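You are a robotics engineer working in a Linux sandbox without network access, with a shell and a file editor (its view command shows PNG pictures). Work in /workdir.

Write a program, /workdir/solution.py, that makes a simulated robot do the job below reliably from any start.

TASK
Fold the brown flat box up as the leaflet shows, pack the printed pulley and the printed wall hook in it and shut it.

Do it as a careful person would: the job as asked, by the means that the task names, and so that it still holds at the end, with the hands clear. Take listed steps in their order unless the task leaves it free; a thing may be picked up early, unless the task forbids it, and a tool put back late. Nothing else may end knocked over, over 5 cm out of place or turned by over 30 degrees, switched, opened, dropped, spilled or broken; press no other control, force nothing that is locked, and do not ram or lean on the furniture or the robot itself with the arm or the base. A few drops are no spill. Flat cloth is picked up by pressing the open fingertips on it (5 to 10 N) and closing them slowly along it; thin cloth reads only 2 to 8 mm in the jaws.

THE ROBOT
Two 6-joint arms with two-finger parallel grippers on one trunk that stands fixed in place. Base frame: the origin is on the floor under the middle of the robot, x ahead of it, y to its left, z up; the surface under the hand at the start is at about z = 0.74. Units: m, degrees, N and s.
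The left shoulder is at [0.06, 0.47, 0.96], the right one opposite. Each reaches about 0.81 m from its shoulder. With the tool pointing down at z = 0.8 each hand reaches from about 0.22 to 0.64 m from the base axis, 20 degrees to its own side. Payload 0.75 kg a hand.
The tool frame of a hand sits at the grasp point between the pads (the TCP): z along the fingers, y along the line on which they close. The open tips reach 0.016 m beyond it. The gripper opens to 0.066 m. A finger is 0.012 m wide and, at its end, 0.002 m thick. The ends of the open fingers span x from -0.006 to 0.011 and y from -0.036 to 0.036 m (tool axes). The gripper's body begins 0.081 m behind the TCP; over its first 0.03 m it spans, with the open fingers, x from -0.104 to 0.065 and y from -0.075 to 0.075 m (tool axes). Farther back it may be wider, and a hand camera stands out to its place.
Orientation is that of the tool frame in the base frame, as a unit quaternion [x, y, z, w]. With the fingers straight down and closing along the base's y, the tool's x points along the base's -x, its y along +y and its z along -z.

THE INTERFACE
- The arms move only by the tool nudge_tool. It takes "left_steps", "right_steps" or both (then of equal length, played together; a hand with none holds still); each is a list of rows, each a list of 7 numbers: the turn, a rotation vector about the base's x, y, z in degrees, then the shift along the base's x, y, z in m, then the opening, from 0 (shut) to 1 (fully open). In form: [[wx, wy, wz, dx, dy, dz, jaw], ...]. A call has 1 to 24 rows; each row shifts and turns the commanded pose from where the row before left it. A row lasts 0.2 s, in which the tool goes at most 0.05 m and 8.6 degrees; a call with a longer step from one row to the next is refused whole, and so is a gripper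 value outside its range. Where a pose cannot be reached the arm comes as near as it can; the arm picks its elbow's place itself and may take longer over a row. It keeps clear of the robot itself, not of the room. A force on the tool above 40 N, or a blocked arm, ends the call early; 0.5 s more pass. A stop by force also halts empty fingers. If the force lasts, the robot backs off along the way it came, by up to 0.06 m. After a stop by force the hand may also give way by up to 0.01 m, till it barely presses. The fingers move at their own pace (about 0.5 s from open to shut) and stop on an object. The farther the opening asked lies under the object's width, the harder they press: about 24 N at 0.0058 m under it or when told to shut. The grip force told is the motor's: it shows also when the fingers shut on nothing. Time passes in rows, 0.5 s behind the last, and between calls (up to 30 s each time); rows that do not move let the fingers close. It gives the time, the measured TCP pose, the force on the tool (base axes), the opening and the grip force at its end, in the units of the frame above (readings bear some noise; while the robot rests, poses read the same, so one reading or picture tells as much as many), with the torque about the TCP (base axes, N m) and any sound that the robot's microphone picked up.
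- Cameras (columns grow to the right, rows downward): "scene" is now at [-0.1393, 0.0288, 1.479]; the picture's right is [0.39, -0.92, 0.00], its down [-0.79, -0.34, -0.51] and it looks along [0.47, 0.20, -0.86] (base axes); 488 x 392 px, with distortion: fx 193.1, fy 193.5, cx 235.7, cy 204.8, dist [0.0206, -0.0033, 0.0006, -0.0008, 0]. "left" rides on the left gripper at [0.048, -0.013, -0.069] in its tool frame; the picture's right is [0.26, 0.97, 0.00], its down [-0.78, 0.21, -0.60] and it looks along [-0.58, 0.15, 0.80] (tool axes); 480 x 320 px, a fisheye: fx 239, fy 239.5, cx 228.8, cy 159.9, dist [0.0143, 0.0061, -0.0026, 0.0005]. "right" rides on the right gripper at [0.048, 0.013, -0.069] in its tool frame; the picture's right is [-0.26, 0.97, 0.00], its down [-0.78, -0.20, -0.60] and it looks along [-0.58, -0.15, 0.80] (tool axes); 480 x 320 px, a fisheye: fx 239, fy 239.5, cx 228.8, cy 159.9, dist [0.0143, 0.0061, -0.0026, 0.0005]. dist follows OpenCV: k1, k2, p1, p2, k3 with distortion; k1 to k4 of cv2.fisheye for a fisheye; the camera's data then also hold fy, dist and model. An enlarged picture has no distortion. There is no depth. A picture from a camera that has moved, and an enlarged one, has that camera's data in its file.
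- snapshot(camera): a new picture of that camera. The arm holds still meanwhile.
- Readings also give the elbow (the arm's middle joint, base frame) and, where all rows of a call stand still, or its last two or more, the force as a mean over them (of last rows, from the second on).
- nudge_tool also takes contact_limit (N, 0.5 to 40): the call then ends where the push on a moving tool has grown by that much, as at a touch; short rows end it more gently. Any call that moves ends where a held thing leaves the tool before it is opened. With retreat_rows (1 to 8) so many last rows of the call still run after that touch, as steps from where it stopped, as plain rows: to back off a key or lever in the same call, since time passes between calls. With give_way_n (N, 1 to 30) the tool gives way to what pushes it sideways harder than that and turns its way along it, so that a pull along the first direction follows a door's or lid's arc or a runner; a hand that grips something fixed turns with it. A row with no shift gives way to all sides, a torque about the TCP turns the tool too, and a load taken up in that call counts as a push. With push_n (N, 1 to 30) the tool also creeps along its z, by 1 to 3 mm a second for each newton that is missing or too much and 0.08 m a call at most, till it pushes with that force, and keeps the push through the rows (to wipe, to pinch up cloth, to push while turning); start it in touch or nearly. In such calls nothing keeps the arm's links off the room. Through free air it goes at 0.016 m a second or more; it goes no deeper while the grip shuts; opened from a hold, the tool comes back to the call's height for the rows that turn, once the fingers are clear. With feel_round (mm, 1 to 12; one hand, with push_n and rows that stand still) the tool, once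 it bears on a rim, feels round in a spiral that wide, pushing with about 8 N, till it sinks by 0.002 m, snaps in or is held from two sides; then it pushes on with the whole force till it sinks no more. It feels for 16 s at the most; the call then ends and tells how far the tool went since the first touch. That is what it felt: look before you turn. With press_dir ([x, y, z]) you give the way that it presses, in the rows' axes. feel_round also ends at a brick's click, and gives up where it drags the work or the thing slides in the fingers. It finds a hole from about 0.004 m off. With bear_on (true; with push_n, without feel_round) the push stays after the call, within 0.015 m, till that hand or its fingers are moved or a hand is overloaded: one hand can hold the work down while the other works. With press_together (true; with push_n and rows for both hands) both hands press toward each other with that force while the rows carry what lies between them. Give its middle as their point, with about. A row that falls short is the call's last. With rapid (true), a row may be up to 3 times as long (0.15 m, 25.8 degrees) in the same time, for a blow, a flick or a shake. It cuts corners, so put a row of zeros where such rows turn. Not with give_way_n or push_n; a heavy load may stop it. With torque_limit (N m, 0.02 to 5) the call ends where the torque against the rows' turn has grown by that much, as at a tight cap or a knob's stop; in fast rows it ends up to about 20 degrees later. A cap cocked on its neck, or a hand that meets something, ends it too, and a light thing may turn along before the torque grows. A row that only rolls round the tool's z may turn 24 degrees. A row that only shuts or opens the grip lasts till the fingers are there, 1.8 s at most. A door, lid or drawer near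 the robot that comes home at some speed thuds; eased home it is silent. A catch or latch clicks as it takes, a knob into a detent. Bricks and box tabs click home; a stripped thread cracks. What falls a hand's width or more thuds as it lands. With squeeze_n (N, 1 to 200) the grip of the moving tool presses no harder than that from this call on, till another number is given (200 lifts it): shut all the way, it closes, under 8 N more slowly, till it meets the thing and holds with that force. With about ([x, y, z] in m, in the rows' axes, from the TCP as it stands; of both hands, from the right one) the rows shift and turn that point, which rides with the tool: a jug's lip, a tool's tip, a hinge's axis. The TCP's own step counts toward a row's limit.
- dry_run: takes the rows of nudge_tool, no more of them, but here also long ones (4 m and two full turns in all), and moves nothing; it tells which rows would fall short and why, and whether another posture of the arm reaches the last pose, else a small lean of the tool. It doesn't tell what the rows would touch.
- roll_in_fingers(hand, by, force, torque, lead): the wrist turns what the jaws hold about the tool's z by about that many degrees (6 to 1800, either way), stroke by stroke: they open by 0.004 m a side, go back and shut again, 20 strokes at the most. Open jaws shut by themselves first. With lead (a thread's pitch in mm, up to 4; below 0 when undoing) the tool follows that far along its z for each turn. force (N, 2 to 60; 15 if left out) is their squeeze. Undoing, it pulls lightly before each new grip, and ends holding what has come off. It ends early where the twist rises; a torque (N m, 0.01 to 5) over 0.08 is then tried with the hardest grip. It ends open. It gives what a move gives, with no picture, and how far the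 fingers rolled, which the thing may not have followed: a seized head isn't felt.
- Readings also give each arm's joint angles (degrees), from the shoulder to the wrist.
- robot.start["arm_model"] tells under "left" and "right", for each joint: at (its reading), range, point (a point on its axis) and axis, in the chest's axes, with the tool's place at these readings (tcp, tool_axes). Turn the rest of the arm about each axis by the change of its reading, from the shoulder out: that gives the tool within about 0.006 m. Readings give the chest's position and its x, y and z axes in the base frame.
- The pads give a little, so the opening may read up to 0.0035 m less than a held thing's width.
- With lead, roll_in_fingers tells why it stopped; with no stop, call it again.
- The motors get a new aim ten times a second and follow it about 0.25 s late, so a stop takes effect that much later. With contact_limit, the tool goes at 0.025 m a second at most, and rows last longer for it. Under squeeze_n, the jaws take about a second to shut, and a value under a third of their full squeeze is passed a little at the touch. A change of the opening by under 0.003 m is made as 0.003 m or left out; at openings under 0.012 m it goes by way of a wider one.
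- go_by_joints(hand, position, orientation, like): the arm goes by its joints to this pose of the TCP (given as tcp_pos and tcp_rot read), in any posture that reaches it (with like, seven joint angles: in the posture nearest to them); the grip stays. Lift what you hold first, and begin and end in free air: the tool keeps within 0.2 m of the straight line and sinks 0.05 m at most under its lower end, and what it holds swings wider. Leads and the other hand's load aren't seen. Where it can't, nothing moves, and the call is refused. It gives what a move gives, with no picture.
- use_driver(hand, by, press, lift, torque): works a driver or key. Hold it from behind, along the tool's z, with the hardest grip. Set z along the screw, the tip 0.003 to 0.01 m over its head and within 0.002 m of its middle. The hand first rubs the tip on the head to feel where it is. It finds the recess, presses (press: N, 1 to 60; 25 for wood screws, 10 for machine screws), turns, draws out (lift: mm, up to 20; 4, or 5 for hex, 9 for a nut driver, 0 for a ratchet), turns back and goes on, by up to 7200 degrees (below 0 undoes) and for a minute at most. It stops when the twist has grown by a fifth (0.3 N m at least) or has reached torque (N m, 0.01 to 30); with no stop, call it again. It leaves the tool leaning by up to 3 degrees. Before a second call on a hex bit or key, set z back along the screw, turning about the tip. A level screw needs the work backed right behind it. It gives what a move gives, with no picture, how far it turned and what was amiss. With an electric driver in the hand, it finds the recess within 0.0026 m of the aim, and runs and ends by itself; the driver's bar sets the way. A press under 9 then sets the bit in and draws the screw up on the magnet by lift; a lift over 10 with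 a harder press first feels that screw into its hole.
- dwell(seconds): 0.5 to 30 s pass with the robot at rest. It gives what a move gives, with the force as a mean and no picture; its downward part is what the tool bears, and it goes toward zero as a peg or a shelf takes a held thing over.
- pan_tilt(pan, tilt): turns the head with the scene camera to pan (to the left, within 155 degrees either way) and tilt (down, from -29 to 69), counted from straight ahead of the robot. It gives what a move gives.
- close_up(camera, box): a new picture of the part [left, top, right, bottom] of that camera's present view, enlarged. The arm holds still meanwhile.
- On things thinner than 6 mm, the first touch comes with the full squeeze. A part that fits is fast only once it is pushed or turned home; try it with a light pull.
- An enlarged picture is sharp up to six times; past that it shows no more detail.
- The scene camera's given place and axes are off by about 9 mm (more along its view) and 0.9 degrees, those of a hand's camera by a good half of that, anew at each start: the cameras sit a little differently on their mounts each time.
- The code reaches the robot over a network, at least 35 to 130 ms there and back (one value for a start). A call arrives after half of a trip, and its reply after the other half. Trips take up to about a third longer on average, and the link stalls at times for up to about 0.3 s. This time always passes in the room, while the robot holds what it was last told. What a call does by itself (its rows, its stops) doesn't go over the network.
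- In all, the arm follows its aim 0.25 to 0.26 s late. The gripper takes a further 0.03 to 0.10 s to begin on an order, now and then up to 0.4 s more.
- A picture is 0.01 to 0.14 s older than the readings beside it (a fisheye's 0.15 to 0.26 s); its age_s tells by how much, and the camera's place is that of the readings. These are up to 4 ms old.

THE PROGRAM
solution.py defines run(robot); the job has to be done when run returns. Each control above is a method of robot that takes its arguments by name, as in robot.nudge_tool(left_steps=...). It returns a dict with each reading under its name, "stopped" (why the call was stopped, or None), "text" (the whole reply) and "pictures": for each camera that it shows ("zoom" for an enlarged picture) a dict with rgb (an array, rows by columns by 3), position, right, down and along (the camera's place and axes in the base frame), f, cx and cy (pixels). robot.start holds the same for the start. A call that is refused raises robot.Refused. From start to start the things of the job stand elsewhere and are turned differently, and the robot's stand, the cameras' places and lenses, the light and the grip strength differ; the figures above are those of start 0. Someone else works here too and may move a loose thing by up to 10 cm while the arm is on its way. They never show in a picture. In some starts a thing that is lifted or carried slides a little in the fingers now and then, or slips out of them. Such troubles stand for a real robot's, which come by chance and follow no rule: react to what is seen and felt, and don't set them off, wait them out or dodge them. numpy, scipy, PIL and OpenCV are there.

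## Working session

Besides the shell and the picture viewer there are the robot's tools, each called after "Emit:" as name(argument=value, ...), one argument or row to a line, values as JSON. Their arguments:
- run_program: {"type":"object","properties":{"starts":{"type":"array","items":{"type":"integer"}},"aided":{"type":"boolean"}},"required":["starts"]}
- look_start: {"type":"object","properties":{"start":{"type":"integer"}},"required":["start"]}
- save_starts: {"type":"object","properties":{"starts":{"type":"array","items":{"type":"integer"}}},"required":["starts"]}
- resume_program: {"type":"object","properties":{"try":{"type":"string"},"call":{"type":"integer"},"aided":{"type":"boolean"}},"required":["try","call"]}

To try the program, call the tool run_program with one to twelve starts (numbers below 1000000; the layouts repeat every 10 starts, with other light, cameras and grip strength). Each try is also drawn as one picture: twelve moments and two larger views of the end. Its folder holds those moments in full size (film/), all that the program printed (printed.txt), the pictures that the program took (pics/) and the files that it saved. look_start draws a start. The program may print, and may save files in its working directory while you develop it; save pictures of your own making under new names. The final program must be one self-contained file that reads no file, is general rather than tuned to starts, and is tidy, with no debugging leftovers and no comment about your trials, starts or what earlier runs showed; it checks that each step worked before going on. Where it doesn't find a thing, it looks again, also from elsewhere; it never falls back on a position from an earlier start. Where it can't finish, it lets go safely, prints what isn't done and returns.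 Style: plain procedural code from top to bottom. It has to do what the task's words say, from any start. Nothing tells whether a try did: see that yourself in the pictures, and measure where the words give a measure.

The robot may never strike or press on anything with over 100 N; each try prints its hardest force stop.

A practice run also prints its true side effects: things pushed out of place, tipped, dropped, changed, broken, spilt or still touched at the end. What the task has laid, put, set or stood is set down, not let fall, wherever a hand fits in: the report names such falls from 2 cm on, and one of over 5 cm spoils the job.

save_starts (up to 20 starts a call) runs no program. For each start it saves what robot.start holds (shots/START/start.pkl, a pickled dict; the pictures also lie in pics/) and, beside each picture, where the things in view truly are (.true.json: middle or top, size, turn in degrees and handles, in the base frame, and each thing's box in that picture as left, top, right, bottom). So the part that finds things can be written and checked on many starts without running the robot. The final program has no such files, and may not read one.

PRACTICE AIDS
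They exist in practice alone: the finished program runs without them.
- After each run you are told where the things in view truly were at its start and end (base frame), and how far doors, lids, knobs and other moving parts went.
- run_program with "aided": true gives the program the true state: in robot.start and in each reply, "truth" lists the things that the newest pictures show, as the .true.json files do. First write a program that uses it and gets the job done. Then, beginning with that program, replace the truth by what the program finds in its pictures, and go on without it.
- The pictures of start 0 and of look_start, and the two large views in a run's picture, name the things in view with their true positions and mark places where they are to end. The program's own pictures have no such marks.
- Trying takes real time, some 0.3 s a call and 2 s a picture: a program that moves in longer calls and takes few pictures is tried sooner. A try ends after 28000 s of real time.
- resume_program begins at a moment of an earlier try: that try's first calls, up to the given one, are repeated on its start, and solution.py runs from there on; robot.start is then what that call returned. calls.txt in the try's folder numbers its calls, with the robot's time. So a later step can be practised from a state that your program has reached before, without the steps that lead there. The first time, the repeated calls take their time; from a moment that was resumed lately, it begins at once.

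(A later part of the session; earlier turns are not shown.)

```bash
cd /workdir && d=$(ls -d runs/* | tail -1); grep -v "rise:" $d/log.txt | cut -c1-160 | tail -17
```

```text
624 carry_box:7 l [-0 77 18] e [-0 3 -2] F [-0 6 14] g8.5/24 box [1 10 1] 1/0 B=45.0 L=53.3 P=59.1
625   match 1 [-0.5 -10.0 -2.4] {'back': 49, 'lid': 50} 0.87
625 located [0.419 0.030 3.600] None box [1 10 1] 2/0 sN=89 sF=89 fN=90 fF=90 bN=88 bF=88 F=90 T=90 I=91 B=45 L=53 wN=90 wF=94 P=59 t=1180
626 leave_front_wall:2 l [-2 73 67] e [-1 -1 -3] F [-3 1 -8] g40.5/0 box [1 10 1] 2/0 B=45.0 L=53.3 P=59.1
630   match 1 [-0.5 -10.0 -2.4] {} 0.85
632   match 1 [-0.5 -10.0 -2.4] {} 0.86
633 lower_lid:4 l [-3 73 49] e [-3 -2 -2] F [1 0 17] g66.1/0 box [0 13 1] 1/0 B=45.2 L=52.9 P=59.1
636 push_back_wall:9 r [-0 -79 51] e [-0 -1 0] F [-3 -4 15] g39.1/0 box [0 13 1] 1/0 B=81.2 L=61.3 P=59.1
637 lower_lid:9 l [0 129 61] e [0 -1 1] F [10 -6 -9] g66.1/0 box [0 13 1] 1/0 B=80.8 L=61.0 P=59.1
641 tuck_flap:16 l [0 50 94] e [0 0 -3] F [15 -19 -3] g52.0/1 box [-1 13 1] 1/0 B=84.6 L=71.4 wF=92 P=61.2
642 tuck_flap:17 l [-1 39 87] e [-1 -5 2] F [11 -9 -4] g37.4/2 box [-1 7 1] 1/0 B=84.9 L=73.2 P=106.5
643 tuck_flap:18 l [-1 46 66] e [-1 -2 0] F [3 -1 5] g37.4/1 box [-2 6 1] 1/0 bN=89 B=86.2 L=81.7 P=99.8
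644 tuck_flap:19 l [-1 64 49] e [-1 -2 -2] F [-12 12 6] g59.0/0 box [-1 33 1] 1/0 B=87.4 L=93.6 P=86.0
645 tuck_flap:20 l [-1 65 49] e [-1 -2 -2] F [0 -2 10] g59.0/0 box [-1 33 1] 1/0 B=87.4 L=93.8 P=85.9
649 tuck_flap:23 l [0 63 68] e [0 -1 -3] F [-1 -0 -7] g59.8/0 box [-1 33 1] 1/0 B=87.4 L=93.9 P=85.1
653   match 1 [-0.5 -7.5 -1.0] {} 0.93
box [-1 33 1] 1/0 sN=90 sF=90 fN=90 fF=90 bN=89 bF=89 F=89 T=90 I=90 B=87 L=94 wN=89 wF=92 P=85
```

```bash
cd /workdir; ls; wc -l src/*.py; cat src/a_kin.py src/b_move.py
```

```text
dev
pics
runs
shots
solution.py
src
src_088
src_095
start0
   99 src/a_kin.py
  162 src/b_move.py
   84 src/c_model.py
  302 src/d_see.py
  189 src/d_see2.py
  340 src/e_fold.py
  201 src/f_lid.py
  167 src/g_pack.py
   70 src/h_run.py
 1614 total
import contextlib
import itertools
import re

import cv2
import numpy as np
from scipy.optimize import least_squares
from scipy.spatial.transform import Rotation

HANDS = ('left', 'right')
TABLE = 0.74
UP = np.array([0.0, 0.0, 1.0])

# What the program knows at the moment: readings, commands, calibration, the box's pose and folds.
S = {}


class Failed(Exception):
    """A step that could not be done."""


# ---------------------------------------------------------------- geometry and arm kinematics

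SHOULDER = {'left': np.array([0.06, 0.47, 0.96]), 'right': np.array([0.06, -0.47, 0.96])}
TOOL_LENGTH = 0.1997
TOOL_IN_WRIST = np.array([[0.0, 0, 1], [0, 1, 0], [-1, 0, 0]])
JOINT_LOW = np.array([-170, -100, 17, -170, 8, -171])
JOINT_HIGH = np.array([170, 68.5, 170, 170, 122, 171])


def unit(v):
    v = np.asarray(v, float)
    return v / np.linalg.norm(v)


def turn(degrees):
    return Rotation.from_rotvec(np.asarray(degrees, float), degrees=True).as_matrix()


def turn_of(R):
    return Rotation.from_matrix(R).as_rotvec(degrees=True)


def rx(a):
    c, s = np.cos(np.radians(a)), np.sin(np.radians(a))
    return np.array([[1, 0, 0], [0, c, -s], [0, s, c]])


def ry(a):
    c, s = np.cos(np.radians(a)), np.sin(np.radians(a))
    return np.array([[c, 0, s], [0, 1, 0], [-s, 0, c]])


def rz(a):
    c, s = np.cos(np.radians(a)), np.sin(np.radians(a))
    return np.array([[c, -s, 0], [s, c, 0], [0, 0, 1]])


def heading(v):
    return np.degrees(np.arctan2(v[1], v[0]))


def tool(azimuth, tilt, roll=0.0):
    """Tool axes: fingers tilted from straight down toward the azimuth, rolled about themselves."""
    return rz(azimuth) @ ry(-tilt) @ np.diag([-1.0, 1, -1]) @ rz(roll)


def forward(hand, q):
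    base = rz(q[0])
    forearm = base @ ry(q[1] + q[2] - 90)
    wrist = SHOULDER[hand] + base @ ry(q[1]) @ [0.06, 0, 0.3] + 0.3 * forearm[:, 0]
    R = forearm @ rx(q[3]) @ ry(q[4]) @ rx(q[5]) @ TOOL_IN_WRIST
    return wrist + TOOL_LENGTH * R[:, 2], R


def inverse(hand, p, R):
    w = p - TOOL_LENGTH * R[:, 2] - SHOULDER[hand]
    upper, offset = np.hypot(0.3, 0.06), np.degrees(np.arctan2(0.06, 0.3))
    bend = np.arccos(np.clip((w @ w - upper ** 2 - 0.09) / (0.6 * upper), -1, 1))
    lean = np.arctan2(np.hypot(w[0], w[1]), w[2]) - np.arctan2(0.3 * np.sin(bend), upper + 0.3 * np.cos(bend))
    q = [heading(w), np.degrees(lean) - offset, np.degrees(bend) + offset]
    M = (rz(q[0]) @ ry(q[1] + q[2] - 90)).T @ R @ TOOL_IN_WRIST.T
    wrist = [np.arctan2(M[1, 0], -M[2, 0]), np.arccos(np.clip(M[0, 0], -1, 1)), np.arctan2(M[0, 1], M[0, 2])]
    return np.array([*q, *np.degrees(wrist)])


def leverage(hand, q, point=np.zeros(3)):
    """How a point of the tool moves with each joint (m per radian), one row for each joint."""
    def place(q):
        p, R = forward(hand, q)
        return p + R @ point

    return np.array([place(q + step) - place(q) for step in 0.001 * np.eye(6)]) / np.radians(0.001)


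def joint_margin(q):
    return min((q - JOINT_LOW).min(), (JOINT_HIGH - q).min())


# ---------------------------------------------------------------- moving the arms

# Each joint sticks within a band around its command (degrees), sags under the arm's weight and yields to
# a load (degrees per N m). The commands lead by that much.
BAND = np.array([0.13, 1.08, 0.39, 0.14, 0.18, 0.16])
SAG = np.array([0, 2.2, 1.2, 2.0, 0.4, 0])
YIELD = np.array([0.35, 0.41, 0.23, 1.4, 0.6, 1.4])
OPENING = 0.066
TIP = np.array([0.0025, 0.0, 0.015])
TIP_CORNER = np.array([0.0085, 0.033, 0.015])


def note(reply):
    if 'clock' in reply:
        S['reading'] = reply
    S['clicks'] += sum(heard.count('click') for heard in re.findall('heard: .*', reply['text']))
    return reply


def read_pose(hand):
    r = S['reading']
    return np.array(r[hand + '_tcp_pos']), Rotation.from_quat(r[hand + '_tcp_rot']).as_matrix()


def read_joints(hand):
    return inverse(hand, *read_pose(hand))


def true_pose(hand):
    return forward(hand, read_joints(hand) + S['zero'][hand])


def gap(hand):
    return S['reading'][hand + '_finger_gap']


def command_for(hand, q, way):
    return forward(hand, q + SAG * leverage(hand, q)[:, 2] + [0, -0.24, 0, 0, 0, 0] + BAND * way)


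def hold_joints(hand, q):
    """Make these joint angles the place from which the next move is reckoned."""
    S['aim'][hand], S['goal'][hand] = q, (*forward(hand, q + S['zero'][hand]), np.zeros(3))


def learn_command(hand, gain):
    """After a move through free air, the readings tell where the command really stands."""
    p, R = S['command'][hand]
    p1, R1 = command_for(hand, read_joints(hand), S['way'][hand])
    S['command'][hand] = (p + gain * (p1 - p), turn(gain * turn_of(R1 @ R.T)) @ R)


def joints_for(hand, p, R, point=np.zeros(3)):
    return inverse(hand, p - R @ point, R) - S['zero'][hand]


def joints_near(hand, p, R, point):
    """Joints that take a point of the tool to a place; where a joint is at its limit, the tool leans a little."""
    def errors(q):
        p1, R1 = forward(hand, q + S['zero'][hand])
        return np.r_[5000 * (p1 + R1 @ point - p), turn_of(R1 @ R.T)]

    q = joints_for(hand, p, R, point)
    if joint_margin(q) < 0:
        q = least_squares(errors, np.clip(q, JOINT_LOW + 0.1, JOINT_HIGH - 0.1), bounds=(JOINT_LOW, JOINT_HIGH)).x
        if np.linalg.norm(errors(q)) > 10:
            raise Failed('a place is out of the %s arm\'s reach' % hand)
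    return q


def rows_to(targets):
    """The rows that take each hand's command to {hand: (joints, opening)}."""
    steps = {}
    for hand, (q, opening) in targets.items():
        S['way'][hand] = np.clip(S['way'][hand] + (q - S['aim'][hand]) / 0.1, -1, 1)
        p, R = command_for(hand, q, S['way'][hand])
        p0, R0 = S['command'][hand]
        steps[hand] = np.r_[turn_of(R @ R0.T), p - p0]
        S['aim'][hand], S['command'][hand], S['opening'][hand] = q, (p, R), opening
    n = 1 + int(max(max(np.linalg.norm(s[:3]) / 8.55, np.linalg.norm(s[3:]) / 0.0499) for s in steps.values()))
    return [{hand: [float(v) for v in (*(step / n), np.clip(S['opening'][hand] / OPENING, 0, 1))] for hand, step in steps.items()}] * n


def play(tracks, rest=0, **options):
    """Run {hand: [(joints, opening), ...]}. A stop by force, or a place that an arm cannot get to, raises Failed."""
    length = max(len(track) for track in tracks.values()) + rest
    i, rows, before, breaks = 0, [], {}, 0
    while i < length or rows:
        while i < length and len(rows) < 24:
            before[i] = dict(S['aim']), dict(S['way'])
            rows += [(i, row) for row in rows_to({hand: track[min(i, len(track) - 1)] for hand, track in tracks.items()})]
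            i += 1
        reply = note(S['robot'].nudge_tool(**{hand + '_steps': [row[hand] for _, row in rows[:24]] for hand in tracks}, **options))
        trouble = reply['stopped'] or ''.join(re.findall(r'\w+ hand out of reach.*', reply['text']))
        if not trouble:
            rows = rows[24:]
            continue
        # A stop sets the commands to where the hands stand, less most of their sag.
        for hand in HANDS if reply['stopped'] else tracks:
            S['command'][hand], S['way'][hand], S['doubt'][hand] = read_pose(hand), np.zeros(6), 0.6
            learn_command(hand, 0.75)
        harmless, breaks = re.search(r'row (\d+).*(left the tool|from this posture)', trouble), breaks + 1
        if not harmless or breaks > 6:
            for hand in HANDS if reply['stopped'] else tracks:
                hold_joints(hand, read_joints(hand))
            raise Failed('a move ended early: ' + trouble)
        i, rows = rows[min(int(harmless.group(1)), len(rows)) - 1][0], []
        S['aim'], S['way'] = before[i]
        if reply['stopped']:
            tracks = {hand: tracks.get(hand, [(S['aim'][hand], S['opening'][hand])]) for hand in HANDS}


def swing(targets, opening=None, rest=2):
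    """Move through free air by the joints: {hand: joints}."""
    tracks = {}
    for hand, q in targets.items():
        q0 = S['aim'][hand]
        (p0, R0), (p1, R1) = forward(hand, q0), forward(hand, q)
        n = 1 + int(max(np.linalg.norm(p1 - p0) / 0.035, np.linalg.norm(turn_of(R1 @ R0.T)) / 7.5, np.abs(q - q0).max() / 9))
        tracks[hand] = [(q0 + (q - q0) * (i + 1) / n, S['opening'][hand] if opening is None else opening) for i in range(n)]
    play(tracks, rest=rest)
    for hand, q in targets.items():
        learn_command(hand, S['doubt'].pop(hand, 0.2))
        hold_joints(hand, q)


def way(p=None, R=None, opening=None, push=(0, 0, 0), speed=0.01):
    """A waypoint: the place of a point of the tool, the tool's axes, the opening and the force to push with."""
    return dict(p=p, R=R, opening=opening, push=np.asarray(push, float), speed=speed)


def line_track(hand, ways, point=TIP):
    """Straight lines of a point of the tool through the waypoints; what they leave out stays as it was."""
    p0, R0, push0 = S['goal'][hand]
    p0, opening0, track = p0 + R0 @ point, S['opening'][hand], []
    for w in ways:
        p, R, opening = (old if w[key] is None else w[key] for key, old in (('p', p0), ('R', R0), ('opening', opening0)))
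        spun = turn_of(R @ R0.T)
        travel = np.linalg.norm(p - p0) + 0.002 * np.linalg.norm(w['push'] - push0)
        n = 1 + int(max(travel, 0.0015 * np.linalg.norm(spun), 0.5 * abs(opening - opening0)) / w['speed'])
        for t in np.arange(1, n + 1) / n:
            q = joints_near(hand, p0 + t * (p - p0), turn(t * spun) @ R0, point)
            track.append((q + YIELD * (leverage(hand, q, point) @ (push0 + t * (w['push'] - push0))), opening0 + t * (opening - opening0)))
        p0, R0, opening0, push0 = p, R, opening, w['push']
    S['goal'][hand] = (p0 - R0 @ point, R0, push0)
    return track


def line(hand, ways, point=TIP, rest=0, **options):
    play({hand: line_track(hand, ways, point)}, rest, **options)


def tip_at(hand, point=TIP):
    p, R = true_pose(hand)
    return p + R @ point


def park_joints(hand):
    side = 1 if hand == 'left' else -1
    return inverse(hand, np.array([0.40, 0.40 * side, 1.02]), tool(0, 10))
```

```bash
cd /workdir; cat src/e_fold.py
```

```text
# ---------------------------------------------------------------- holding, shifting and folding

SIDE = {'left': 1, 'right': -1}
OTHER = {'left': 'right', 'right': 'left'}
END = np.array([0.0025, 0.0, 0.016])
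HEEL = np.array([0.0085, 0.0, 0.016])
FLANK = np.array([0.0185, 0.0, -0.012])


def wait(seconds):
    note(S['robot'].dwell(seconds=seconds))


def box_vector(v):
    return rz(S['box'][2]) @ np.asarray(v, float)


def leaned(R, outward, degrees):
    """The tool leant so that its body hangs out along a direction of the box."""
    return turn(degrees * np.cross(UP, box_vector(outward))) @ R


def pad(R, outward, opening, point=END):
    """The tip of the finger that stands farther out along a direction of the box."""
    return point + [0, np.sign(R[:, 1] @ box_vector(outward)) * opening / 2, 0]


def aimed_at(hand):
    return S['goal'][hand][0] + S['goal'][hand][1] @ END


def safe_height():
    return TABLE + (0.21 if S['folds'].get('back') else 0.11)


def rise(hand):
    if aimed_at(hand)[2] < safe_height() - 0.001:
        line(hand, [way(np.r_[aimed_at(hand)[:2], safe_height()], speed=0.025)], END)


def fly(hand, p, R, point=END, opening=None, watch=False):
    """Rise, cross over at a safe height and come down to a place; a box that nothing holds is watched on the way."""
    rise(hand)
    swing({hand: joints_near(hand, np.r_[p[:2], max(p[2], safe_height())], R, point)}, opening, rest=0)
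    if watch:
        watch_box()
    line(hand, [way(p, speed=0.025)], point)
    if watch:
        watch_box()


def stand_back(*hands):
    for hand in hands:
        try:
            rise(hand)
        except Failed:
            swing({hand: S['aim'][hand] - [0, 15, 0, 0, 0, 0]})
    swing({hand: inverse(hand, np.array([0.38, 0.27 * SIDE[hand] - 0.07, 0.98]), tool(-60 * SIDE[hand], 10)) for hand in hands}, OPENING)


def pinching(hand):
    return 0.0008 < gap(hand) < 0.013 and S['reading'][hand + '_grasp_force'] > 3


def check_pinch(hand, name):
    if not pinching(hand):
        raise Failed('the %s is not between the fingers' % name)


def pinch(hand, name):
    """Shut the fingers on a panel; if it stood askew and they stopped early, shut them once more."""
    line(hand, [way(opening=0)], END, rest=2)
    if S['reading'][hand + '_grasp_force'] < 11:
        line(hand, [way(opening=gap(hand) + 0.005)], END, rest=1)
        line(hand, [way(opening=0)], END, rest=2)
    check_pinch(hand, name)


def heel(R):
    """The middle between the fingertips' lowest corners."""
    return np.array([0.0085 if R[2, 0] < 0 else -0.003, 0.0, 0.016])


def hold(hand, place, azimuth, tilt, roll=0, opening=OPENING, force=6):
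    """Hold the card down with the fingertips."""
    point = heel(box_tool(azimuth, tilt, roll))
    fly(hand, from_box([*place, 0.02]), box_tool(azimuth, tilt, roll), point, opening, watch=True)
    line(hand, [way(from_box([*place, THICK])), way(push=-force * UP)], point, rest=1)


def let_go(hand):
    point = heel(S['goal'][hand][1])
    p = tip_at(hand, point)
    line(hand, [way(p, speed=0.008), way(p + 0.02 * UP)], point)


def together(ways, point):
    """Both hands go through their waypoints in step."""
    tracks = {hand: line_track(hand, ways[hand], point) for hand in ways}
    n = max(len(track) for track in tracks.values())
    for hand, track in tracks.items():
        table = np.array([[*S['aim'][hand], S['opening'][hand]]] + [[*q, opening] for q, opening in track])
        steps = np.column_stack([np.interp(np.linspace(0, 1, n + 1)[1:], np.linspace(0, 1, len(table)), column) for column in table.T])
        tracks[hand] = [(step[:6], step[6]) for step in steps]
    play(tracks, rest=1)


def shift_box(pose):
    """Slide the box to a pose, with a hand on each end of it."""
    places = {'left': (0.01, -0.02) if S['folds'].get('front') else (0, 0.15), 'right': (0, -0.25)}
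    tools = {}
    for hand, place in places.items():
        ends = [(from_box([*place, 0], at) - SHOULDER[hand])[:2] for at in (S['box'], pose)]
        tools[hand] = tool(heading(sum(ends)), np.clip(300 * (max(map(np.linalg.norm, ends)) - 0.55), 10, 38))
        fly(hand, from_box([*place, 0.02]), tools[hand], HEEL, 0.008, watch=True)
    together({hand: [way(from_box([*place, THICK])), way(push=-5 * UP)] for hand, place in places.items()}, HEEL)
    ways = {}
    for hand, place in places.items():
        start, goal = from_box([*place, THICK]), from_box([*place, THICK], pose)
        drag = (goal - start) / max(np.linalg.norm(goal - start), 0.008)
        ways[hand] = [way(goal + 0.003 * drag, push=3 * drag - 5 * UP)]
    together(ways, HEEL)
    S['box'] = np.array(pose, float)
    together({hand: [way(tip_at(hand, HEEL)), way(tip_at(hand, HEEL) + 0.02 * UP)] for hand in HANDS}, HEEL)
    stand_back(*HANDS)


def pry(hand, edge, outward, azimuth):
    """Raise a flat panel's cut edge: nip it against a fingertip that stands on the card, and roll over that tip."""
    edge, outward = np.array([*edge, 0.0]), np.array([*outward, 0.0])

    def nip(inward, height, roll, opening, force):
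        R = leaned(box_tool(azimuth, 0), -outward, roll)
        inner = from_box(edge - inward * outward + height * UP)
        return way(inner + R @ (END - pad(R, -outward, opening)), R, opening, -force * UP, 0.008)

    for roll in (-2.6, -1.3, -3.4, 0.2):
        first = nip(0.060, 0.02, roll, OPENING, 0)
        fly(hand, first['p'], first['R'], END, OPENING, watch=True)
        line(hand, [nip(0.060, 0.004, roll, OPENING, 0), nip(0.060, 0.004, roll, OPENING, 11.5)], END, rest=1)
        line(hand, [nip(0.059, 0.004, roll, 0.053, 11.5)] * 3 + [nip(0.059, 0.004, 28, 0.05, 11.5)], END)
        nipped = S['reading'][hand + '_grasp_force'] > 1.5
        wait(4 if nipped else 0.5)
        line(hand, [nip(0.058, 0.004, 28, 0.05, 0), nip(0.058, 0.008, 28, 0.06, 0), nip(0.058, 0.04, 28, 0.06, 0)], END)
        stand_back(hand)
        locate()
        if nipped:
            return


def fold_side(s):
    """With the left hand on the bottom, the right one pushes a side over and holds it there while the crease sets."""
    def arc(angle, force):
        along, normal = (np.cos(np.radians(a)) * outward + np.sin(np.radians(a)) * UP for a in (angle, angle + 90))
        return way(from_box([s * 0.0815, -0.045, THICK / 2] + 0.0385 * along - 0.0015 * normal), push=force * box_vector(normal))

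    name, outward = ('far' if s > 0 else 'near') + ' side', np.array([s, 0.0, 0])
    if S['folds'].get(name, 0) < 15:
        pry('right', (s * 0.129, -0.055), (s, 0), 90)
    hold('left', (-0.015, 0.05) if s > 0 else (0.005, 0.055), -90, 30)
    R = leaned(box_tool(90, 22 if s < 0 else 28), outward, 18 if s < 0 else 12)
    tip = pad(R, outward, OPENING, HEEL)
    fly('right', from_box([s * 0.137, -0.045, 0.016]), R, tip, OPENING)
    line('right', [way(from_box([s * 0.137, -0.045, 0.0015]), speed=0.006), arc(4, 0)], tip)
    line('right', [arc(a, min(a / 25, 3)) for a in np.linspace(15, 135, 9)], tip, rest=1)
    wait(8)
    line('right', [arc(a, 0) for a in (120, 100, 80, 61)], tip)
    S['folds'][name] = 81
    let_go('left')
    stand_back(*HANDS)
    check_fold(name, 62, *HANDS)


def fold_ear(hand, s):
    """Take an ear by its faces, turn it round its crease and hold it there while the crease sets."""
    e = SIDE[hand]
    name = ('far ' if s > 0 else 'near ') + ('front ear' if e > 0 else 'back ear')
    if name in S['folds']:
        return

    def at(angle, height=0.031, opening=None):
        p = from_box([s * 0.085, e * 0.0735, height] + rz(s * e * angle) @ [0, e * 0.034, 0])
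        return way(p, box_tool(e * (s * min(angle, wrist_stop) - 90), 0), opening, speed=0.012)

    # The back wall jams on ears that stick out, so the back ears are bent farther.
    most, wrist_stop = 128 if e > 0 else 151, 100
    while wrist_stop < most and joint_margin(joints_for(hand, at(wrist_stop)['p'], at(wrist_stop)['R'], END)) > 3:
        wrist_stop += 1
    first = at(0)
    fly(hand, first['p'], first['R'], END, 0.03)
    pinch(hand, name)
    line(hand, [at(a) for a in np.linspace(12, most, 12)], END)
    wait(9)
    check_pinch(hand, name)
    rest = 0.6 * most
    line(hand, [at(a) for a in np.linspace(most - 12, rest, 4)] + [at(rest, opening=0.025), at(rest, 0.065)], END)
    S['folds'][name] = rest


def fold_ears(hand):
    e = SIDE[hand]
    hold(OTHER[hand], (0, -0.042 if e > 0 else 0.056), 90 * e, 32, 180, 0.012)
    for s in (-1, 1):
        fold_ear(hand, s)
    let_go(OTHER[hand])
    stand_back(*HANDS)


def on_panel(name, point, folds):
    """Where a point of the flat blank gets to with these folds."""
    A, a = panel_frames(folds)[name]
    return from_box(A @ np.asarray(point, float) + a)


def on_inner_wall(along, wall, over):
    """A point of the inner wall's outer face and the way into the card there (box frame), for these two bends."""
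    inner = max(min(over / 2, 10), over - 90)
    A, a = panel_frames({'front': wall, 'top': over - inner, 'inner': inner})['inner']
    return A @ [0.0, 0.1316 + along, 0] + a, A[:, 2]


def curl_front():
    """Raise the front wall by the inner wall's end, and bend the two creases at its top in."""
    def at(along, wall, over, force=0.0):
        p, normal = on_inner_wall(along, wall, over)
        return way(from_box(p), push=force * box_vector(normal), speed=0.006)

    pry('left', (0, 0.178), (0, 1), 0)
    hold('right', (0, -0.034), 90, 32, 180, 0.012, force=8)
    R = leaned(box_tool(0, 0), (0, 1, 0), 35)
    tip = pad(R, (0, 1, 0), OPENING)
    fly('left', from_box([0, 0.187, 0.015]), R, tip, OPENING)
    line('left', [way(from_box([0, 0.187, 0.0015]), speed=0.006), at(0.037, 1, 4)], tip)
    line('left', [at(0.036, *w) for w in ((10, 15, 0.3), (24, 22, 0.8), (38, 25, 1.3), (52, 25, 1.7), (66, 25, 2), (80, 25, 2),
                                          (92, 30, 3), (93, 45, 3.5), (93, 60, 3), (93, 70, 2))], tip)
    wait(6)
    line('left', [at(0.036, 80, 55), at(0.036, 65, 48), at(0.036, 50, 40), at(0.04, 35, 35)], tip)
    S['folds'].update(front=54, top=20, inner=18)
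    let_go('right')
    stand_back(*HANDS)
    check_fold('front', 35, *HANDS)


def bear_on_back_ears(height, opening, force):
    """Pressing on the back ears draws both sides upright."""
    line('right', [way(from_box([0, -0.075, height]), opening=opening, push=-force * UP, speed=0.004)], FLANK, rest=1)


def roll_inner_wall():
    """The right hand draws the sides upright; with one finger outside the front wall, the left one rolls the inner wall in."""
    def span(wall, over, outside, height, inward, down, along=0.035):
        front, back = on_inner_wall(along, wall, over)[0], np.array([0, 0.0767 + outside, height])
        lean = np.degrees(np.arctan2(front[2] - back[2], back[1] - front[1]))
        return way(from_box((front + back) / 2), leaned(box_tool(0, 0), (0, 1, 0), lean), np.linalg.norm(front - back),
                   box_vector([0, -inward, -down]), 0.005)

    if S['folds']['top'] < 40:
        up = ((28, 30, 0.112, 0.038, 0, 0), (42, 34, 0.092, 0.050, 0, 0), (56, 40, 0.068, 0.054, 0.3, 0), (70, 45, 0.044, 0.055, 0.8, 0))
        over = ((88, 52, 0.018, 0.048, 1.2, 1), (90, 70, 0.010, 0.037, 1, 2, 0.034), (90, 92, 0.008, 0.031, 0.5, 3, 0.034))
        outside = 0.007
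    else:
        up = ((40, 70, 0.06, 0.032, 0, 0), (54, 70, 0.032, 0.03, 0, 0), (70, 70, 0.016, 0.03, 0.8, 0, 0.03))
        over = ((90, 70, 0.002, 0.031, 2, 0, 0.027), (90, 100, 0.002, 0.031, 2, 1, 0.028))
        outside = 0.002
    fly('right', from_box([0, -0.077, 0.07]), box_tool(90, 60), FLANK, OPENING, watch=True)
    line('right', [way(from_box([0, -0.077, 0.049])), way(push=-5 * UP)], FLANK, rest=1)
    bear_on_back_ears(0.043, 0.055, 8)
    first = span(*up[0])
    fly('left', first['p'], first['R'], END, first['opening'])
    line('left', [span(*w) for w in up[1:]], END)
    bear_on_back_ears(0.04, 0.047, 7)
    S['folds'].update(top=55, inner=40)
    line('left', [span(*w) for w in over], END)
    # The inner wall only just fits between the sides, so they are left free to give way.
    bear_on_back_ears(0.044, 0.05, 0)
    # Dragging the box along keeps the front wall upright till the inner wall hooks behind the ears.
    for over in (108, 118, 128):
        S['box'] = S['box'] + [*box_vector([0, -0.003, 0])[:2], 0]
        line('left', [span(90, over, 0.005, 0.026, 0.5, 3)], END)
    line('left', [span(90, 140, 0.005, 0.022, 0, 2.5, 0.037)], END)


def astride_front(width, height, down, opening=None):
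    """The left hand's fingers upright, one on each side of the front wall and the inner wall."""
    return way(from_box([0, 0.0785 - width / 2, height]), box_tool(0, 0), width if opening is None else opening, -down * UP, 0.004)


def close_inner_wall():
    """Squeeze the inner wall flat by its very end, then ease the grip and stroke it down so that its tabs find their slots."""
    line('left', [astride_front(0.036, 0.016, 1.5), astride_front(0.030, 0.012, 1)], END, rest=1)
    for height, down in ((0.009, 1), (0.008, 2), (0.007, 3), (0.007, 4)):
        if tip_at('left', END)[2] > TABLE + 0.011:
            line('left', [astride_front(0.029, height, down)], END, rest=1)
    if S['reading']['left_grasp_force'] < 12:
        line('left', [astride_front(0.022, 0.007, 1), astride_front(0.014, 0.007, 1, 0.01)], END)
        for lift in (0, 0, 0, 2, 0, 4, 2, 0):
            line('left', [astride_front(0.01, 0.007, 1 - lift, 0)], END, rest=4, squeeze_n=200)
            if gap('left') < 0.0105:
                line('left', [astride_front(0.01, 0.007, 1, 0)], END, rest=5, squeeze_n=6)
                line('left', [astride_front(0.01, 0.003, 10, 0)], END, rest=3)
            if S['clicks'] or not 0.007 < gap('left') < 0.026:
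                break
            line('left', [astride_front(0.01, 0.007, 1 - lift, gap('left') + 0.003)], END, rest=6)
    closed = S['clicks'] or 0.007 < gap('left') < 0.015
    line('left', [astride_front(0.01, 0.006, 2, 0.016), astride_front(0, 0.008, 0, OPENING)], END)
    line('left', [dict(astride_front(0, 0.08, 0, OPENING), speed=0.01)], END, squeeze_n=200)
    if not closed:
        raise Failed('the inner wall jammed')


def press_ridge():
    """Press the front wall's top down with both fingertips till the tabs click."""
    locate()
    for y in (0.0705, 0.0675, 0.0735):
        fly('left', from_box([0, y, 0.07]), box_tool(-90, 0), END, 0.05, watch=True)
        with contextlib.suppress(Failed):
            line('left', [way(from_box([0, y, 0.052]), speed=0.005), way(push=-15 * UP, speed=0.005)], END, rest=10)
        line('left', [way(from_box([0, y, 0.07]))], END)
        if S['clicks']:
            break
    stand_back('left')


def lock_front():
    if S['folds']['front'] < 75:
        roll_inner_wall()
    else:
        above = astride_front(0.036, 0.07, 0)
        fly('left', above['p'], above['R'], END, above['opening'], watch=True)
    close_inner_wall()
    stand_back(*HANDS)
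    S['folds'].update(front=90)
    check_fold('front', 75, *HANDS)
    press_ridge()
    check_fold('front', 75, *HANDS)
    if not S['clicks']:
        raise Failed('the tabs did not click')
    S['folds'].update(dict.fromkeys([name for name in PANELS if 'side' in name or 'ear' in name.split()] + ['top', 'inner'], 90))
```

```bash
cd /workdir; cat src/f_lid.py src/g_pack.py
```

```text
# ---------------------------------------------------------------- the back wall, the wings and the flap

# Tool axes in the flat blank: fingers along the lid toward the bottom, one on each face of the card.
ALONG_LID = np.array([[-1.0, 0, 0], [0, 0, 1], [0, 1, 0]])


def at_panel(name, folds, point, R, opening=None, tipped=0.0, **options):
    """A waypoint that rides with a panel; the box may be tipped over its front edge."""
    A, a = panel_frames(folds)[name]
    T, edge = rx(-tipped), np.array([0, 0.078, 0])
    return way(from_box(T @ (A @ point + a - edge) + edge), rz(S['box'][2]) @ T @ A @ R, opening, **options)


def on_front_wall(tipped=0.0, height=0.02, **options):
    return at_panel('bottom', {}, [0, 0.0735, height], tool(0, 0), tipped=tipped, **options)


def take_front_wall():
    if not pinching('left'):
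        above = on_front_wall(height=0.065)
        fly('left', above['p'], above['R'], END, 0.04, watch=True)
        line('left', [on_front_wall()], END)
        pinch('left', 'front wall')
        line('left', [way(push=-5 * UP)], END)


def leave_front_wall():
    if pinching('left'):
        line('left', [way(opening=0.04), way(aimed_at('left') + 0.05 * UP)], END)
        stand_back('left')


def carry_box(pose):
    """Slide the box by its front wall."""
    take_front_wall()
    start, ways = S['box'], []
    for t in np.linspace(0.25, 1, 4):
        S['box'] = start + t * (np.array(pose) - start)
        ways.append(on_front_wall(speed=0.01))
    line('left', ways + [way(push=-5 * UP)], END, rest=2)


def raise_back():
    """Tip the box so that a finger gets under the lid, and swing the back wall up by it."""
    def under(back, tipped=0.0, depth=0.07, clear=0.0, **options):
        R = rx(0.28 * back) @ ALONG_LID
        tip = np.array([0, depth - 0.308, -clear])
        return at_panel('lid', {'back': back}, tip + R[:, 1] * OPENING / 2, R, OPENING, tipped, **options)

    take_front_wall()
    line('left', [on_front_wall(t, speed=0.005) for t in (5, 10, 15)], END)
    first = under(0, 15, -0.02, 0.025)
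    fly('right', first['p'], first['R'], END, OPENING)
    line('right', [under(0, 15, clear=0.025), under(0, 15)], END)
    together({'left': [on_front_wall(t, speed=0.003) for t in (10, 5, 0)] + [way(push=-6 * UP)],
              'right': [under(b, t, speed=0.004) for b, t in ((12, 10), (24, 5), (36, 0))]}, END)
    line('right', [under(b, speed=0.006) for b in range(44, 101, 8)], END)
    wait(6)
    line('right', [under(b) for b in range(92, 51, -8)] + [under(48, clear=0.01), under(48, 0, -0.02, 0.01)], END)
    S['folds'].update(back=42)
    stand_back('right')
    check_fold('back', 30, 'right')


def fold_wing(s):
    """Turn a wing in by its faces, then squeeze it against the lid so far that it springs back to a right angle."""
    name = ('far' if s > 0 else 'near') + ' wing'

    def grip(angle, radius=0.02, opening=None, slant=19 + 6 * s, out=0.0, **options):
        R = rz(s * slant) @ ALONG_LID
        point = [s * (0.077 + radius), -0.222, THICK / 2] - out * R[:, 2]
        return at_panel(name, {**S['folds'], name: angle}, point, R, opening, **options)

    def astride(angle):
        half = np.radians(90 - angle / 2)
        return grip(angle / 2 - 90, 0.006 - 0.039 * np.cos(half), 0.078 * np.sin(half) + THICK / np.cos(half), 25, speed=0.005)

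    take_front_wall()
    start, beside = S['folds'].get(name, 0), grip(0, 0.06, OPENING)
    if start < 75:
        first = grip(start, out=0.05)
        fly('right', first['p'], first['R'], END, 0.036)
        line('right', [grip(start)], END)
        pinch('right', name)
        line('right', [grip(a) for a in np.linspace(start, 70, 7)] + [grip(70, opening=0.016), grip(70, slant=60)], END)
        pinch('right', name)
        line('right', [grip(a, slant=60) for a in (80, 90, 100, 110, 120, 128, 134, 139)], END, rest=1)
        wait(10)
        line('right', [grip(a, slant=60) for a in (125, 110, 95)] + [grip(80, 0.02, 0.03, 60), grip(80, 0.06), grip(40, 0.07), beside], END)
        S['folds'][name] = 78
    else:
        fly('right', beside['p'], beside['R'], END, OPENING)
    line('right', [grip(-50, 0, OPENING, 25)] + [astride(a) for a in (80, 95, 110, 125, 140, 152, 163)], END)
    wait(11)
    line('right', [astride(a) for a in (140, 110, 90)] + [beside], END)
    S['folds'][name] = 92
    stand_back('right')
    check_fold(name, 84, 'right')


def fold_flap():
    R = rz(-10) @ ALONG_LID

    def grip(angle, out=0.0, opening=None):
        return at_panel('flap', {**S['folds'], 'flap': angle}, [0, -0.288, THICK / 2] - out * R[:, 2], R, opening)

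    start = S['folds'].get('flap', 0)
    first = grip(start, 0.04)
    take_front_wall()
    fly('right', first['p'], first['R'], END, OPENING)
    line('right', [grip(start)], END)
    pinch('right', 'flap')
    line('right', [grip(a) for a in np.linspace(start + 10, 98, 9)], END)
    wait(8)
    line('right', [grip(a) for a in (85, 72, 60)] + [grip(56, opening=0.04), grip(56, 0.04)], END)
    S['folds'].update(flap=56)
    stand_back('right')
    check_fold('flap', 38, 'right')


def push_lid():
    """Push the lid over near its hinge till the back wall stands and the wings are inside."""
    def behind(back, lid, along, tilt, force=0.0, clear=0.0):
        R = leaned(box_tool(0, 0), (0, -1, 0), tilt)
        A, a = panel_frames({'back': back, 'lid': lid})['lid']
        tip = from_box(A @ [0, -0.1247 - along, -clear] + a)
        return way(tip - 0.032 * R[:, 1], R, 0.06, force * box_vector(A[:, 2]), 0.008)

    back = min(S['folds']['back'], 42)
    first = behind(back, min(S['folds']['lid'], 0), 0.125, 60, clear=0.012)
    fly('right', first['p'] + box_vector([0, -0.045, 0]), first['R'], END, first['opening'])
    line('right', [first] + [behind(*w) for w in ((back + 3, 0, 0.125, 60), (55, 0, 0.11, 58, 0.3), (68, 0, 0.09, 55, 0.6),
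                                                  (80, 0, 0.07, 52, 1), (90, 0, 0.052, 50, 1.3), (90, 15, 0.05, 48, 2.5),
                                                  (90, 30, 0.05, 46, 2.5))], END)
    line('right', [behind(90, 42, 0.05, 44, 2.5), behind(90, 52, 0.05, 42, 3), behind(90, 62, 0.05, 40, 3)], END, rest=1)


def push_back_wall():
    """A lid whose crease has set would land on the back ears if it were pushed, so push on its hinge and bear down there."""
    def behind(back, force=0.0, down=0.0):
        A, a = panel_frames({'back': back})['back']
        return way(from_box(A @ [0, -0.1255, 0] + a), box_tool(90, min(126 - back, 60)), 0.04,
                   force * box_vector(A[:, 2]) - down * UP, 0.006)

    first = behind(45)
    fly('right', first['p'] + box_vector([0, -0.03, 0.01]), first['R'], END, first['opening'])
    line('right', [first, behind(58, 0.5), behind(70, 1.5), behind(80, 2), behind(90, 2.5, 1), behind(90, 2, 8)], END, rest=1)


def lower_lid():
    """While the left hand bears on the front wall, the right one brings the lid over; it stays there to back it."""
    R = box_tool(-90, 55, 180)
    fly('left', from_box([0, 0.12, 0.07]), R, heel(R), OPENING, watch=True)
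    line('left', [way(from_box([0, 0.075, 0.064])), way(from_box([0, 0.075, 0.051])), way(push=-7 * UP)], heel(R), rest=1)
    if S['folds']['lid'] < 25:
        push_lid()
    else:
        push_back_wall()
    line('left', [way(from_box([0, 0.075, 0.053])), way(from_box([0, 0.13, 0.06]))], heel(R))


def tuck_flap():
    """One finger of the left hand bears the lid down while the other bends the flap in behind the front wall."""
    def straddle(lid, flap, force=0.0, above=0.0, down=1.0):
        frames = panel_frames({'back': 89, 'lid': lid, 'flap': flap})
        top, front = (frames[name][0] @ [0, y, 0] + frames[name][1] for name, y in (('lid', -0.2376), ('flap', -0.2946)))
        lean = np.degrees(np.arctan2(top[2] - front[2], front[1] - top[1]))
        return way(from_box((top + front) / 2 + above * UP), leaned(box_tool(0, 0), (0, 1, 0), lean), np.linalg.norm(top - front),
                   box_vector([0, -force, -down]), 0.005)

    def on_top(lid, lean, down):
        R = leaned(box_tool(0, 0), (0, 1, 0), lean)
        top = on_panel('lid', [0, -0.2376, 0], {'back': 90, 'lid': lid})
        return way(top + 0.03 * R[:, 1], R, 0.06, -down * UP, 0.005)

    first = straddle(62, 54, 0, 0.03, 0)
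    fly('left', first['p'], first['R'], END, first['opening'])
    line('left', [straddle(62, 54, 0, 0, 0), straddle(66, 58, 0.3)], END, rest=1)
    line('left', [straddle(66, 70, 1.5), straddle(67, 85, 3), straddle(69, 103, 4.5)], END, rest=1)
    line('left', [straddle(74, 103, 4), straddle(78, 100, 3.5)], END, rest=1)
    line('left', [on_top(80, 20, 1.5), on_top(90, 0, 3)], END, rest=1)
    line('left', [on_top(90, 0, 5)], END, rest=1)
    stand_back('right')
    wait(10)
    line('left', [on_top(90, 0, 0), on_top(80, 0, 0)], END)
    stand_back('left')


def shut_lid():
    leave_front_wall()
    lower_lid()
    S['folds'].update(back=51, lid=50, flap=45)
    tuck_flap()
    wait(5)
    # Only a flap that is tucked in keeps the lid from springing up again.
    S['folds'].update(back=90, lid=90, flap=90)
    if match_box([box_picture()])[2] < 0.76:
        S['folds'].update(back=51, lid=50, flap=45)
        raise Failed('the lid has sprung up')


# ---------------------------------------------------------------- packing

# A part is carried so high that it clears the walls even if it slides in the fingers and hangs down.
CARRY = 0.115


def block(xs, ys, zs):
    return [(x, y, z) for x in np.linspace(*xs, 5) for y in np.linspace(*ys, 5) for z in zs]


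# Points of the gripper's rail, bracket and camera, from between the fingertips.
HULL = np.array(block((-0.02, 0.032), (-0.075, 0.075), (-0.075, -0.105)) + block((-0.105, -0.03), (-0.022, 0.022), (-0.083, -0.14))
                + block((0.035, 0.065), (-0.028, 0.028), (-0.062, -0.095))) - END
FINGERS = np.array(block((-0.005, 0.005), (-0.035, 0.035), (0,)) + block((-0.025, 0.025), (-0.055, 0.055), (-0.05,)))


def clearance(p, R):
    """How far a gripper beside the open box keeps from the table, the tray and the lid."""
    x, y, z = to_box(p + np.vstack([FINGERS, HULL]) @ R.T).T
    tray = np.max([np.abs(x) - 0.085, np.abs(y) - 0.08, z - 0.052], axis=0)
    lid = np.max([np.abs(x) - 0.085, np.abs(y + 0.155) - 0.08, z - 0.17], axis=0)
    if np.abs(to_box(p)[:2]).max() < 0.08:
        tray, lid = tray[len(FINGERS):], lid[len(FINGERS):]
    return min(z[len(FINGERS):].min(), tray.min(), lid.min())


def comfort(hand, p, R):
    """How many degrees the arm's joints keep from their limits and from the stretched arm."""
    q = joints_for(hand, p, R, END)
    return min(joint_margin(q), q[2] - 24)


def part_grip(name, part, hand, tilt, roll):
    """The tool's axes, and the fingertips' place for an opening, that grip a part with the fingers tilted outward."""
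    _, (u, v), width = PARTS[name]
    middle = part['place'] + rz(part['yaw']) @ [u, part['mirror'] * v, PART_HEIGHT / 2]
    R = tool(heading(middle - SHOULDER[hand]), tilt)
    if name == 'wall hook':
        across = unit(np.cross(R[:, 2], rz(part['yaw'])[:, 0]))
        R = np.column_stack([np.cross(across, R[:, 2]), across, R[:, 2]])
    R = R @ rz(roll)

    def place(opening):
        height = TABLE + 0.003 + abs(R[2, 1]) * opening / 2 + 0.006 * abs(R[2, 0])
        return middle + R[:, 2] * (height - middle[2]) / R[2, 2]

    return R, place


def place_in_box(name, part, hand, R, p):
    """The best of the ways to set a part that is held like this down in its half of the bottom: comfort, place, axes."""
    options = []
    for side in (1, -1):
        if name == 'pulley':
            spin, spot = S['box'][2] + 90 * side - heading(R[:, 1]), (-0.03, -0.003)
        else:
            spin, spot = S['box'][2] + 90 * side - part['yaw'], (0.025 if side * part['mirror'] < 0 else 0.037, -0.004 - 0.014 * side)
        grip = part['place'] + rz(part['yaw']) @ [PARTS[name][1][0], part['mirror'] * PARTS[name][1][1], 0]
        p1, R1 = from_box([*spot, THICK]) + rz(spin) @ (p - grip), rz(spin) @ R
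        wrist = abs(joints_for(hand, p1, R1, END)[5] - joints_for(hand, p, R, END)[5])
        options.append((min(comfort(hand, p1 + z * UP, R1) for z in (0, CARRY)) - wrist / 100, p1, R1))
    return max(options, key=lambda option: option[0])


def plan_grip(name, part):
    """The hand, tilt and roll that reach a part best, and the slide that brings it nearer if it is too far off to be lifted."""
    options = []
    for hand, tilt, roll, most in itertools.product(HANDS, range(0, 51, 5), (0, 180, 90, 270), (0, 0.04, 0.08, 0.2)):
        if roll % 180 and (name != 'pulley' or tilt > 5):
            continue
        R, place = part_grip(name, part, hand, tilt, roll)
        p, slide = place(PARTS[name][2]), [0.55, 0.2 * SIDE[hand], TABLE] - part['place']
        slide *= min(most / max(np.linalg.norm(slide), 0.001), 1)
        if not most and (tilt > 10 or place_in_box(name, part, hand, R, p)[0] < 8):
            continue
        path = [p + t * slide - back * R[:, 2] for t in (0, 0.5, 1) for back in (0, 0.06, CARRY)]
        ease, room = min(comfort(hand, point, R) for point in path), min(clearance(point, R) for point in path)
        if ease > 0 and room > 0.003:
            merit = 40 * (not most) + 60 * np.linalg.norm(slide) + min(ease, 12) + 1000 * min(room, 0.015) - 0.4 * tilt
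            options.append((merit - abs(joints_for(hand, p, R, END)[5]) / 100 - roll % 180 / 30, hand, tilt, roll, slide))
    if not options:
        raise Failed('the %s lies where no hand gets at it' % name)
    return max(options, key=lambda option: option[0])[1:]


def holding(hand, name):
    width = PARTS[name][2]
    return S['reading'][hand + '_grasp_force'] > 3 and 0.4 * width < gap(hand) < width + 0.015


def grip_part(name, part, hand, tilt, roll):
    """Look again from close by, then close the fingers on the part. Tells how it was gripped, or None."""
    width = PARTS[name][2]
    opening = min(width + 0.026, OPENING)
    R, place = part_grip(name, part, hand, tilt, roll)
    above = place(opening) - 0.06 * R[:, 2]
    rise(hand)
    swing({hand: joints_for(hand, above - 0.08 * R[:, 2], R, END)}, OPENING, rest=0)
    line(hand, [way(above, speed=0.02)], END, rest=3)
    again = fit_part(name, take(hand), part['place'], 0.03)
    if again['fit'] < 0.45 or np.linalg.norm(again['place'] - part['place']) > 0.015:
        return None
    if again['fit'] > 0.65:
        if np.cos(np.radians(again['yaw'] - part['yaw'])) < 0.95:
            return None
        part = again
    R, place = part_grip(name, part, hand, tilt, roll)
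    line(hand, [way(place(opening) - 0.04 * R[:, 2], R, opening), way(place(opening), speed=0.006)], END, rest=1)
    line(hand, [way(place(width + 0.008), opening=width + 0.008, speed=0.005), way(opening=0)], END, rest=2)
    return (part, R, place(width + 0.008)) if holding(hand, name) else None


def lower_part(hand, name, p):
    if holding(hand, name):
        line(hand, [way(p + 0.025 * UP, speed=0.02), way(p, push=-1.5 * UP, speed=0.005)], END, rest=2)
    return holding(hand, name)


def carry_in(name, hand, part, R, p):
    """Set a gripped part down in the box, or back in its place if the box has moved. Tells whether it stayed in the fingers."""
    _, p1, R1 = place_in_box(name, part, hand, R, p)
    line(hand, [way(p - CARRY * R[:, 2])], END)
    lifted = S['aim'][hand]
    if not holding(hand, name):
        return False
    swing({hand: joints_near(hand, p1 + CARRY * UP, R1, END)})
    try:
        watch_box(0.012, 5)
    except Failed:
        swing({hand: lifted})
        lower_part(hand, name, p)
        raise
    return lower_part(hand, name, p1)


def release(hand, name):
    line(hand, [way(opening=min(max(gap(hand), PARTS[name][2]) + 0.013, OPENING), speed=0.004)], END, rest=1)
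    line(hand, [way(aimed_at(hand) - 0.08 * S['goal'][hand][1][:, 2])], END)


def in_box(name, part):
    """Whether the part lies on the bottom, clear of where the wings and the flap come down."""
    outline = np.column_stack([PARTS[name][0] * [1, part['mirror']], 0 * PARTS[name][0][:, 0]])
    x, y, _ = to_box(part['place'] + outline @ rz(part['yaw']).T).T
    return np.abs(x).max() < 0.074 and -0.076 < y.min() and y.max() < 0.06


def pack(name):
    leave_front_wall()
    set_down = False
    for _ in range(8):
        part = find_part(name)
        locate()
        if set_down and in_box(name, part):
            return
        set_down = False
        hand, tilt, roll, slide = plan_grip(name, part)
        gripped = grip_part(name, part, hand, tilt, roll)
        if gripped and slide.any():
            line(hand, [way(aimed_at(hand) + slide)], END, rest=1)
        elif gripped:
            set_down = carry_in(name, hand, *gripped)
        release(hand, name)
        stand_back(hand)
    raise Failed('the %s could not be put in the box' % name)
```

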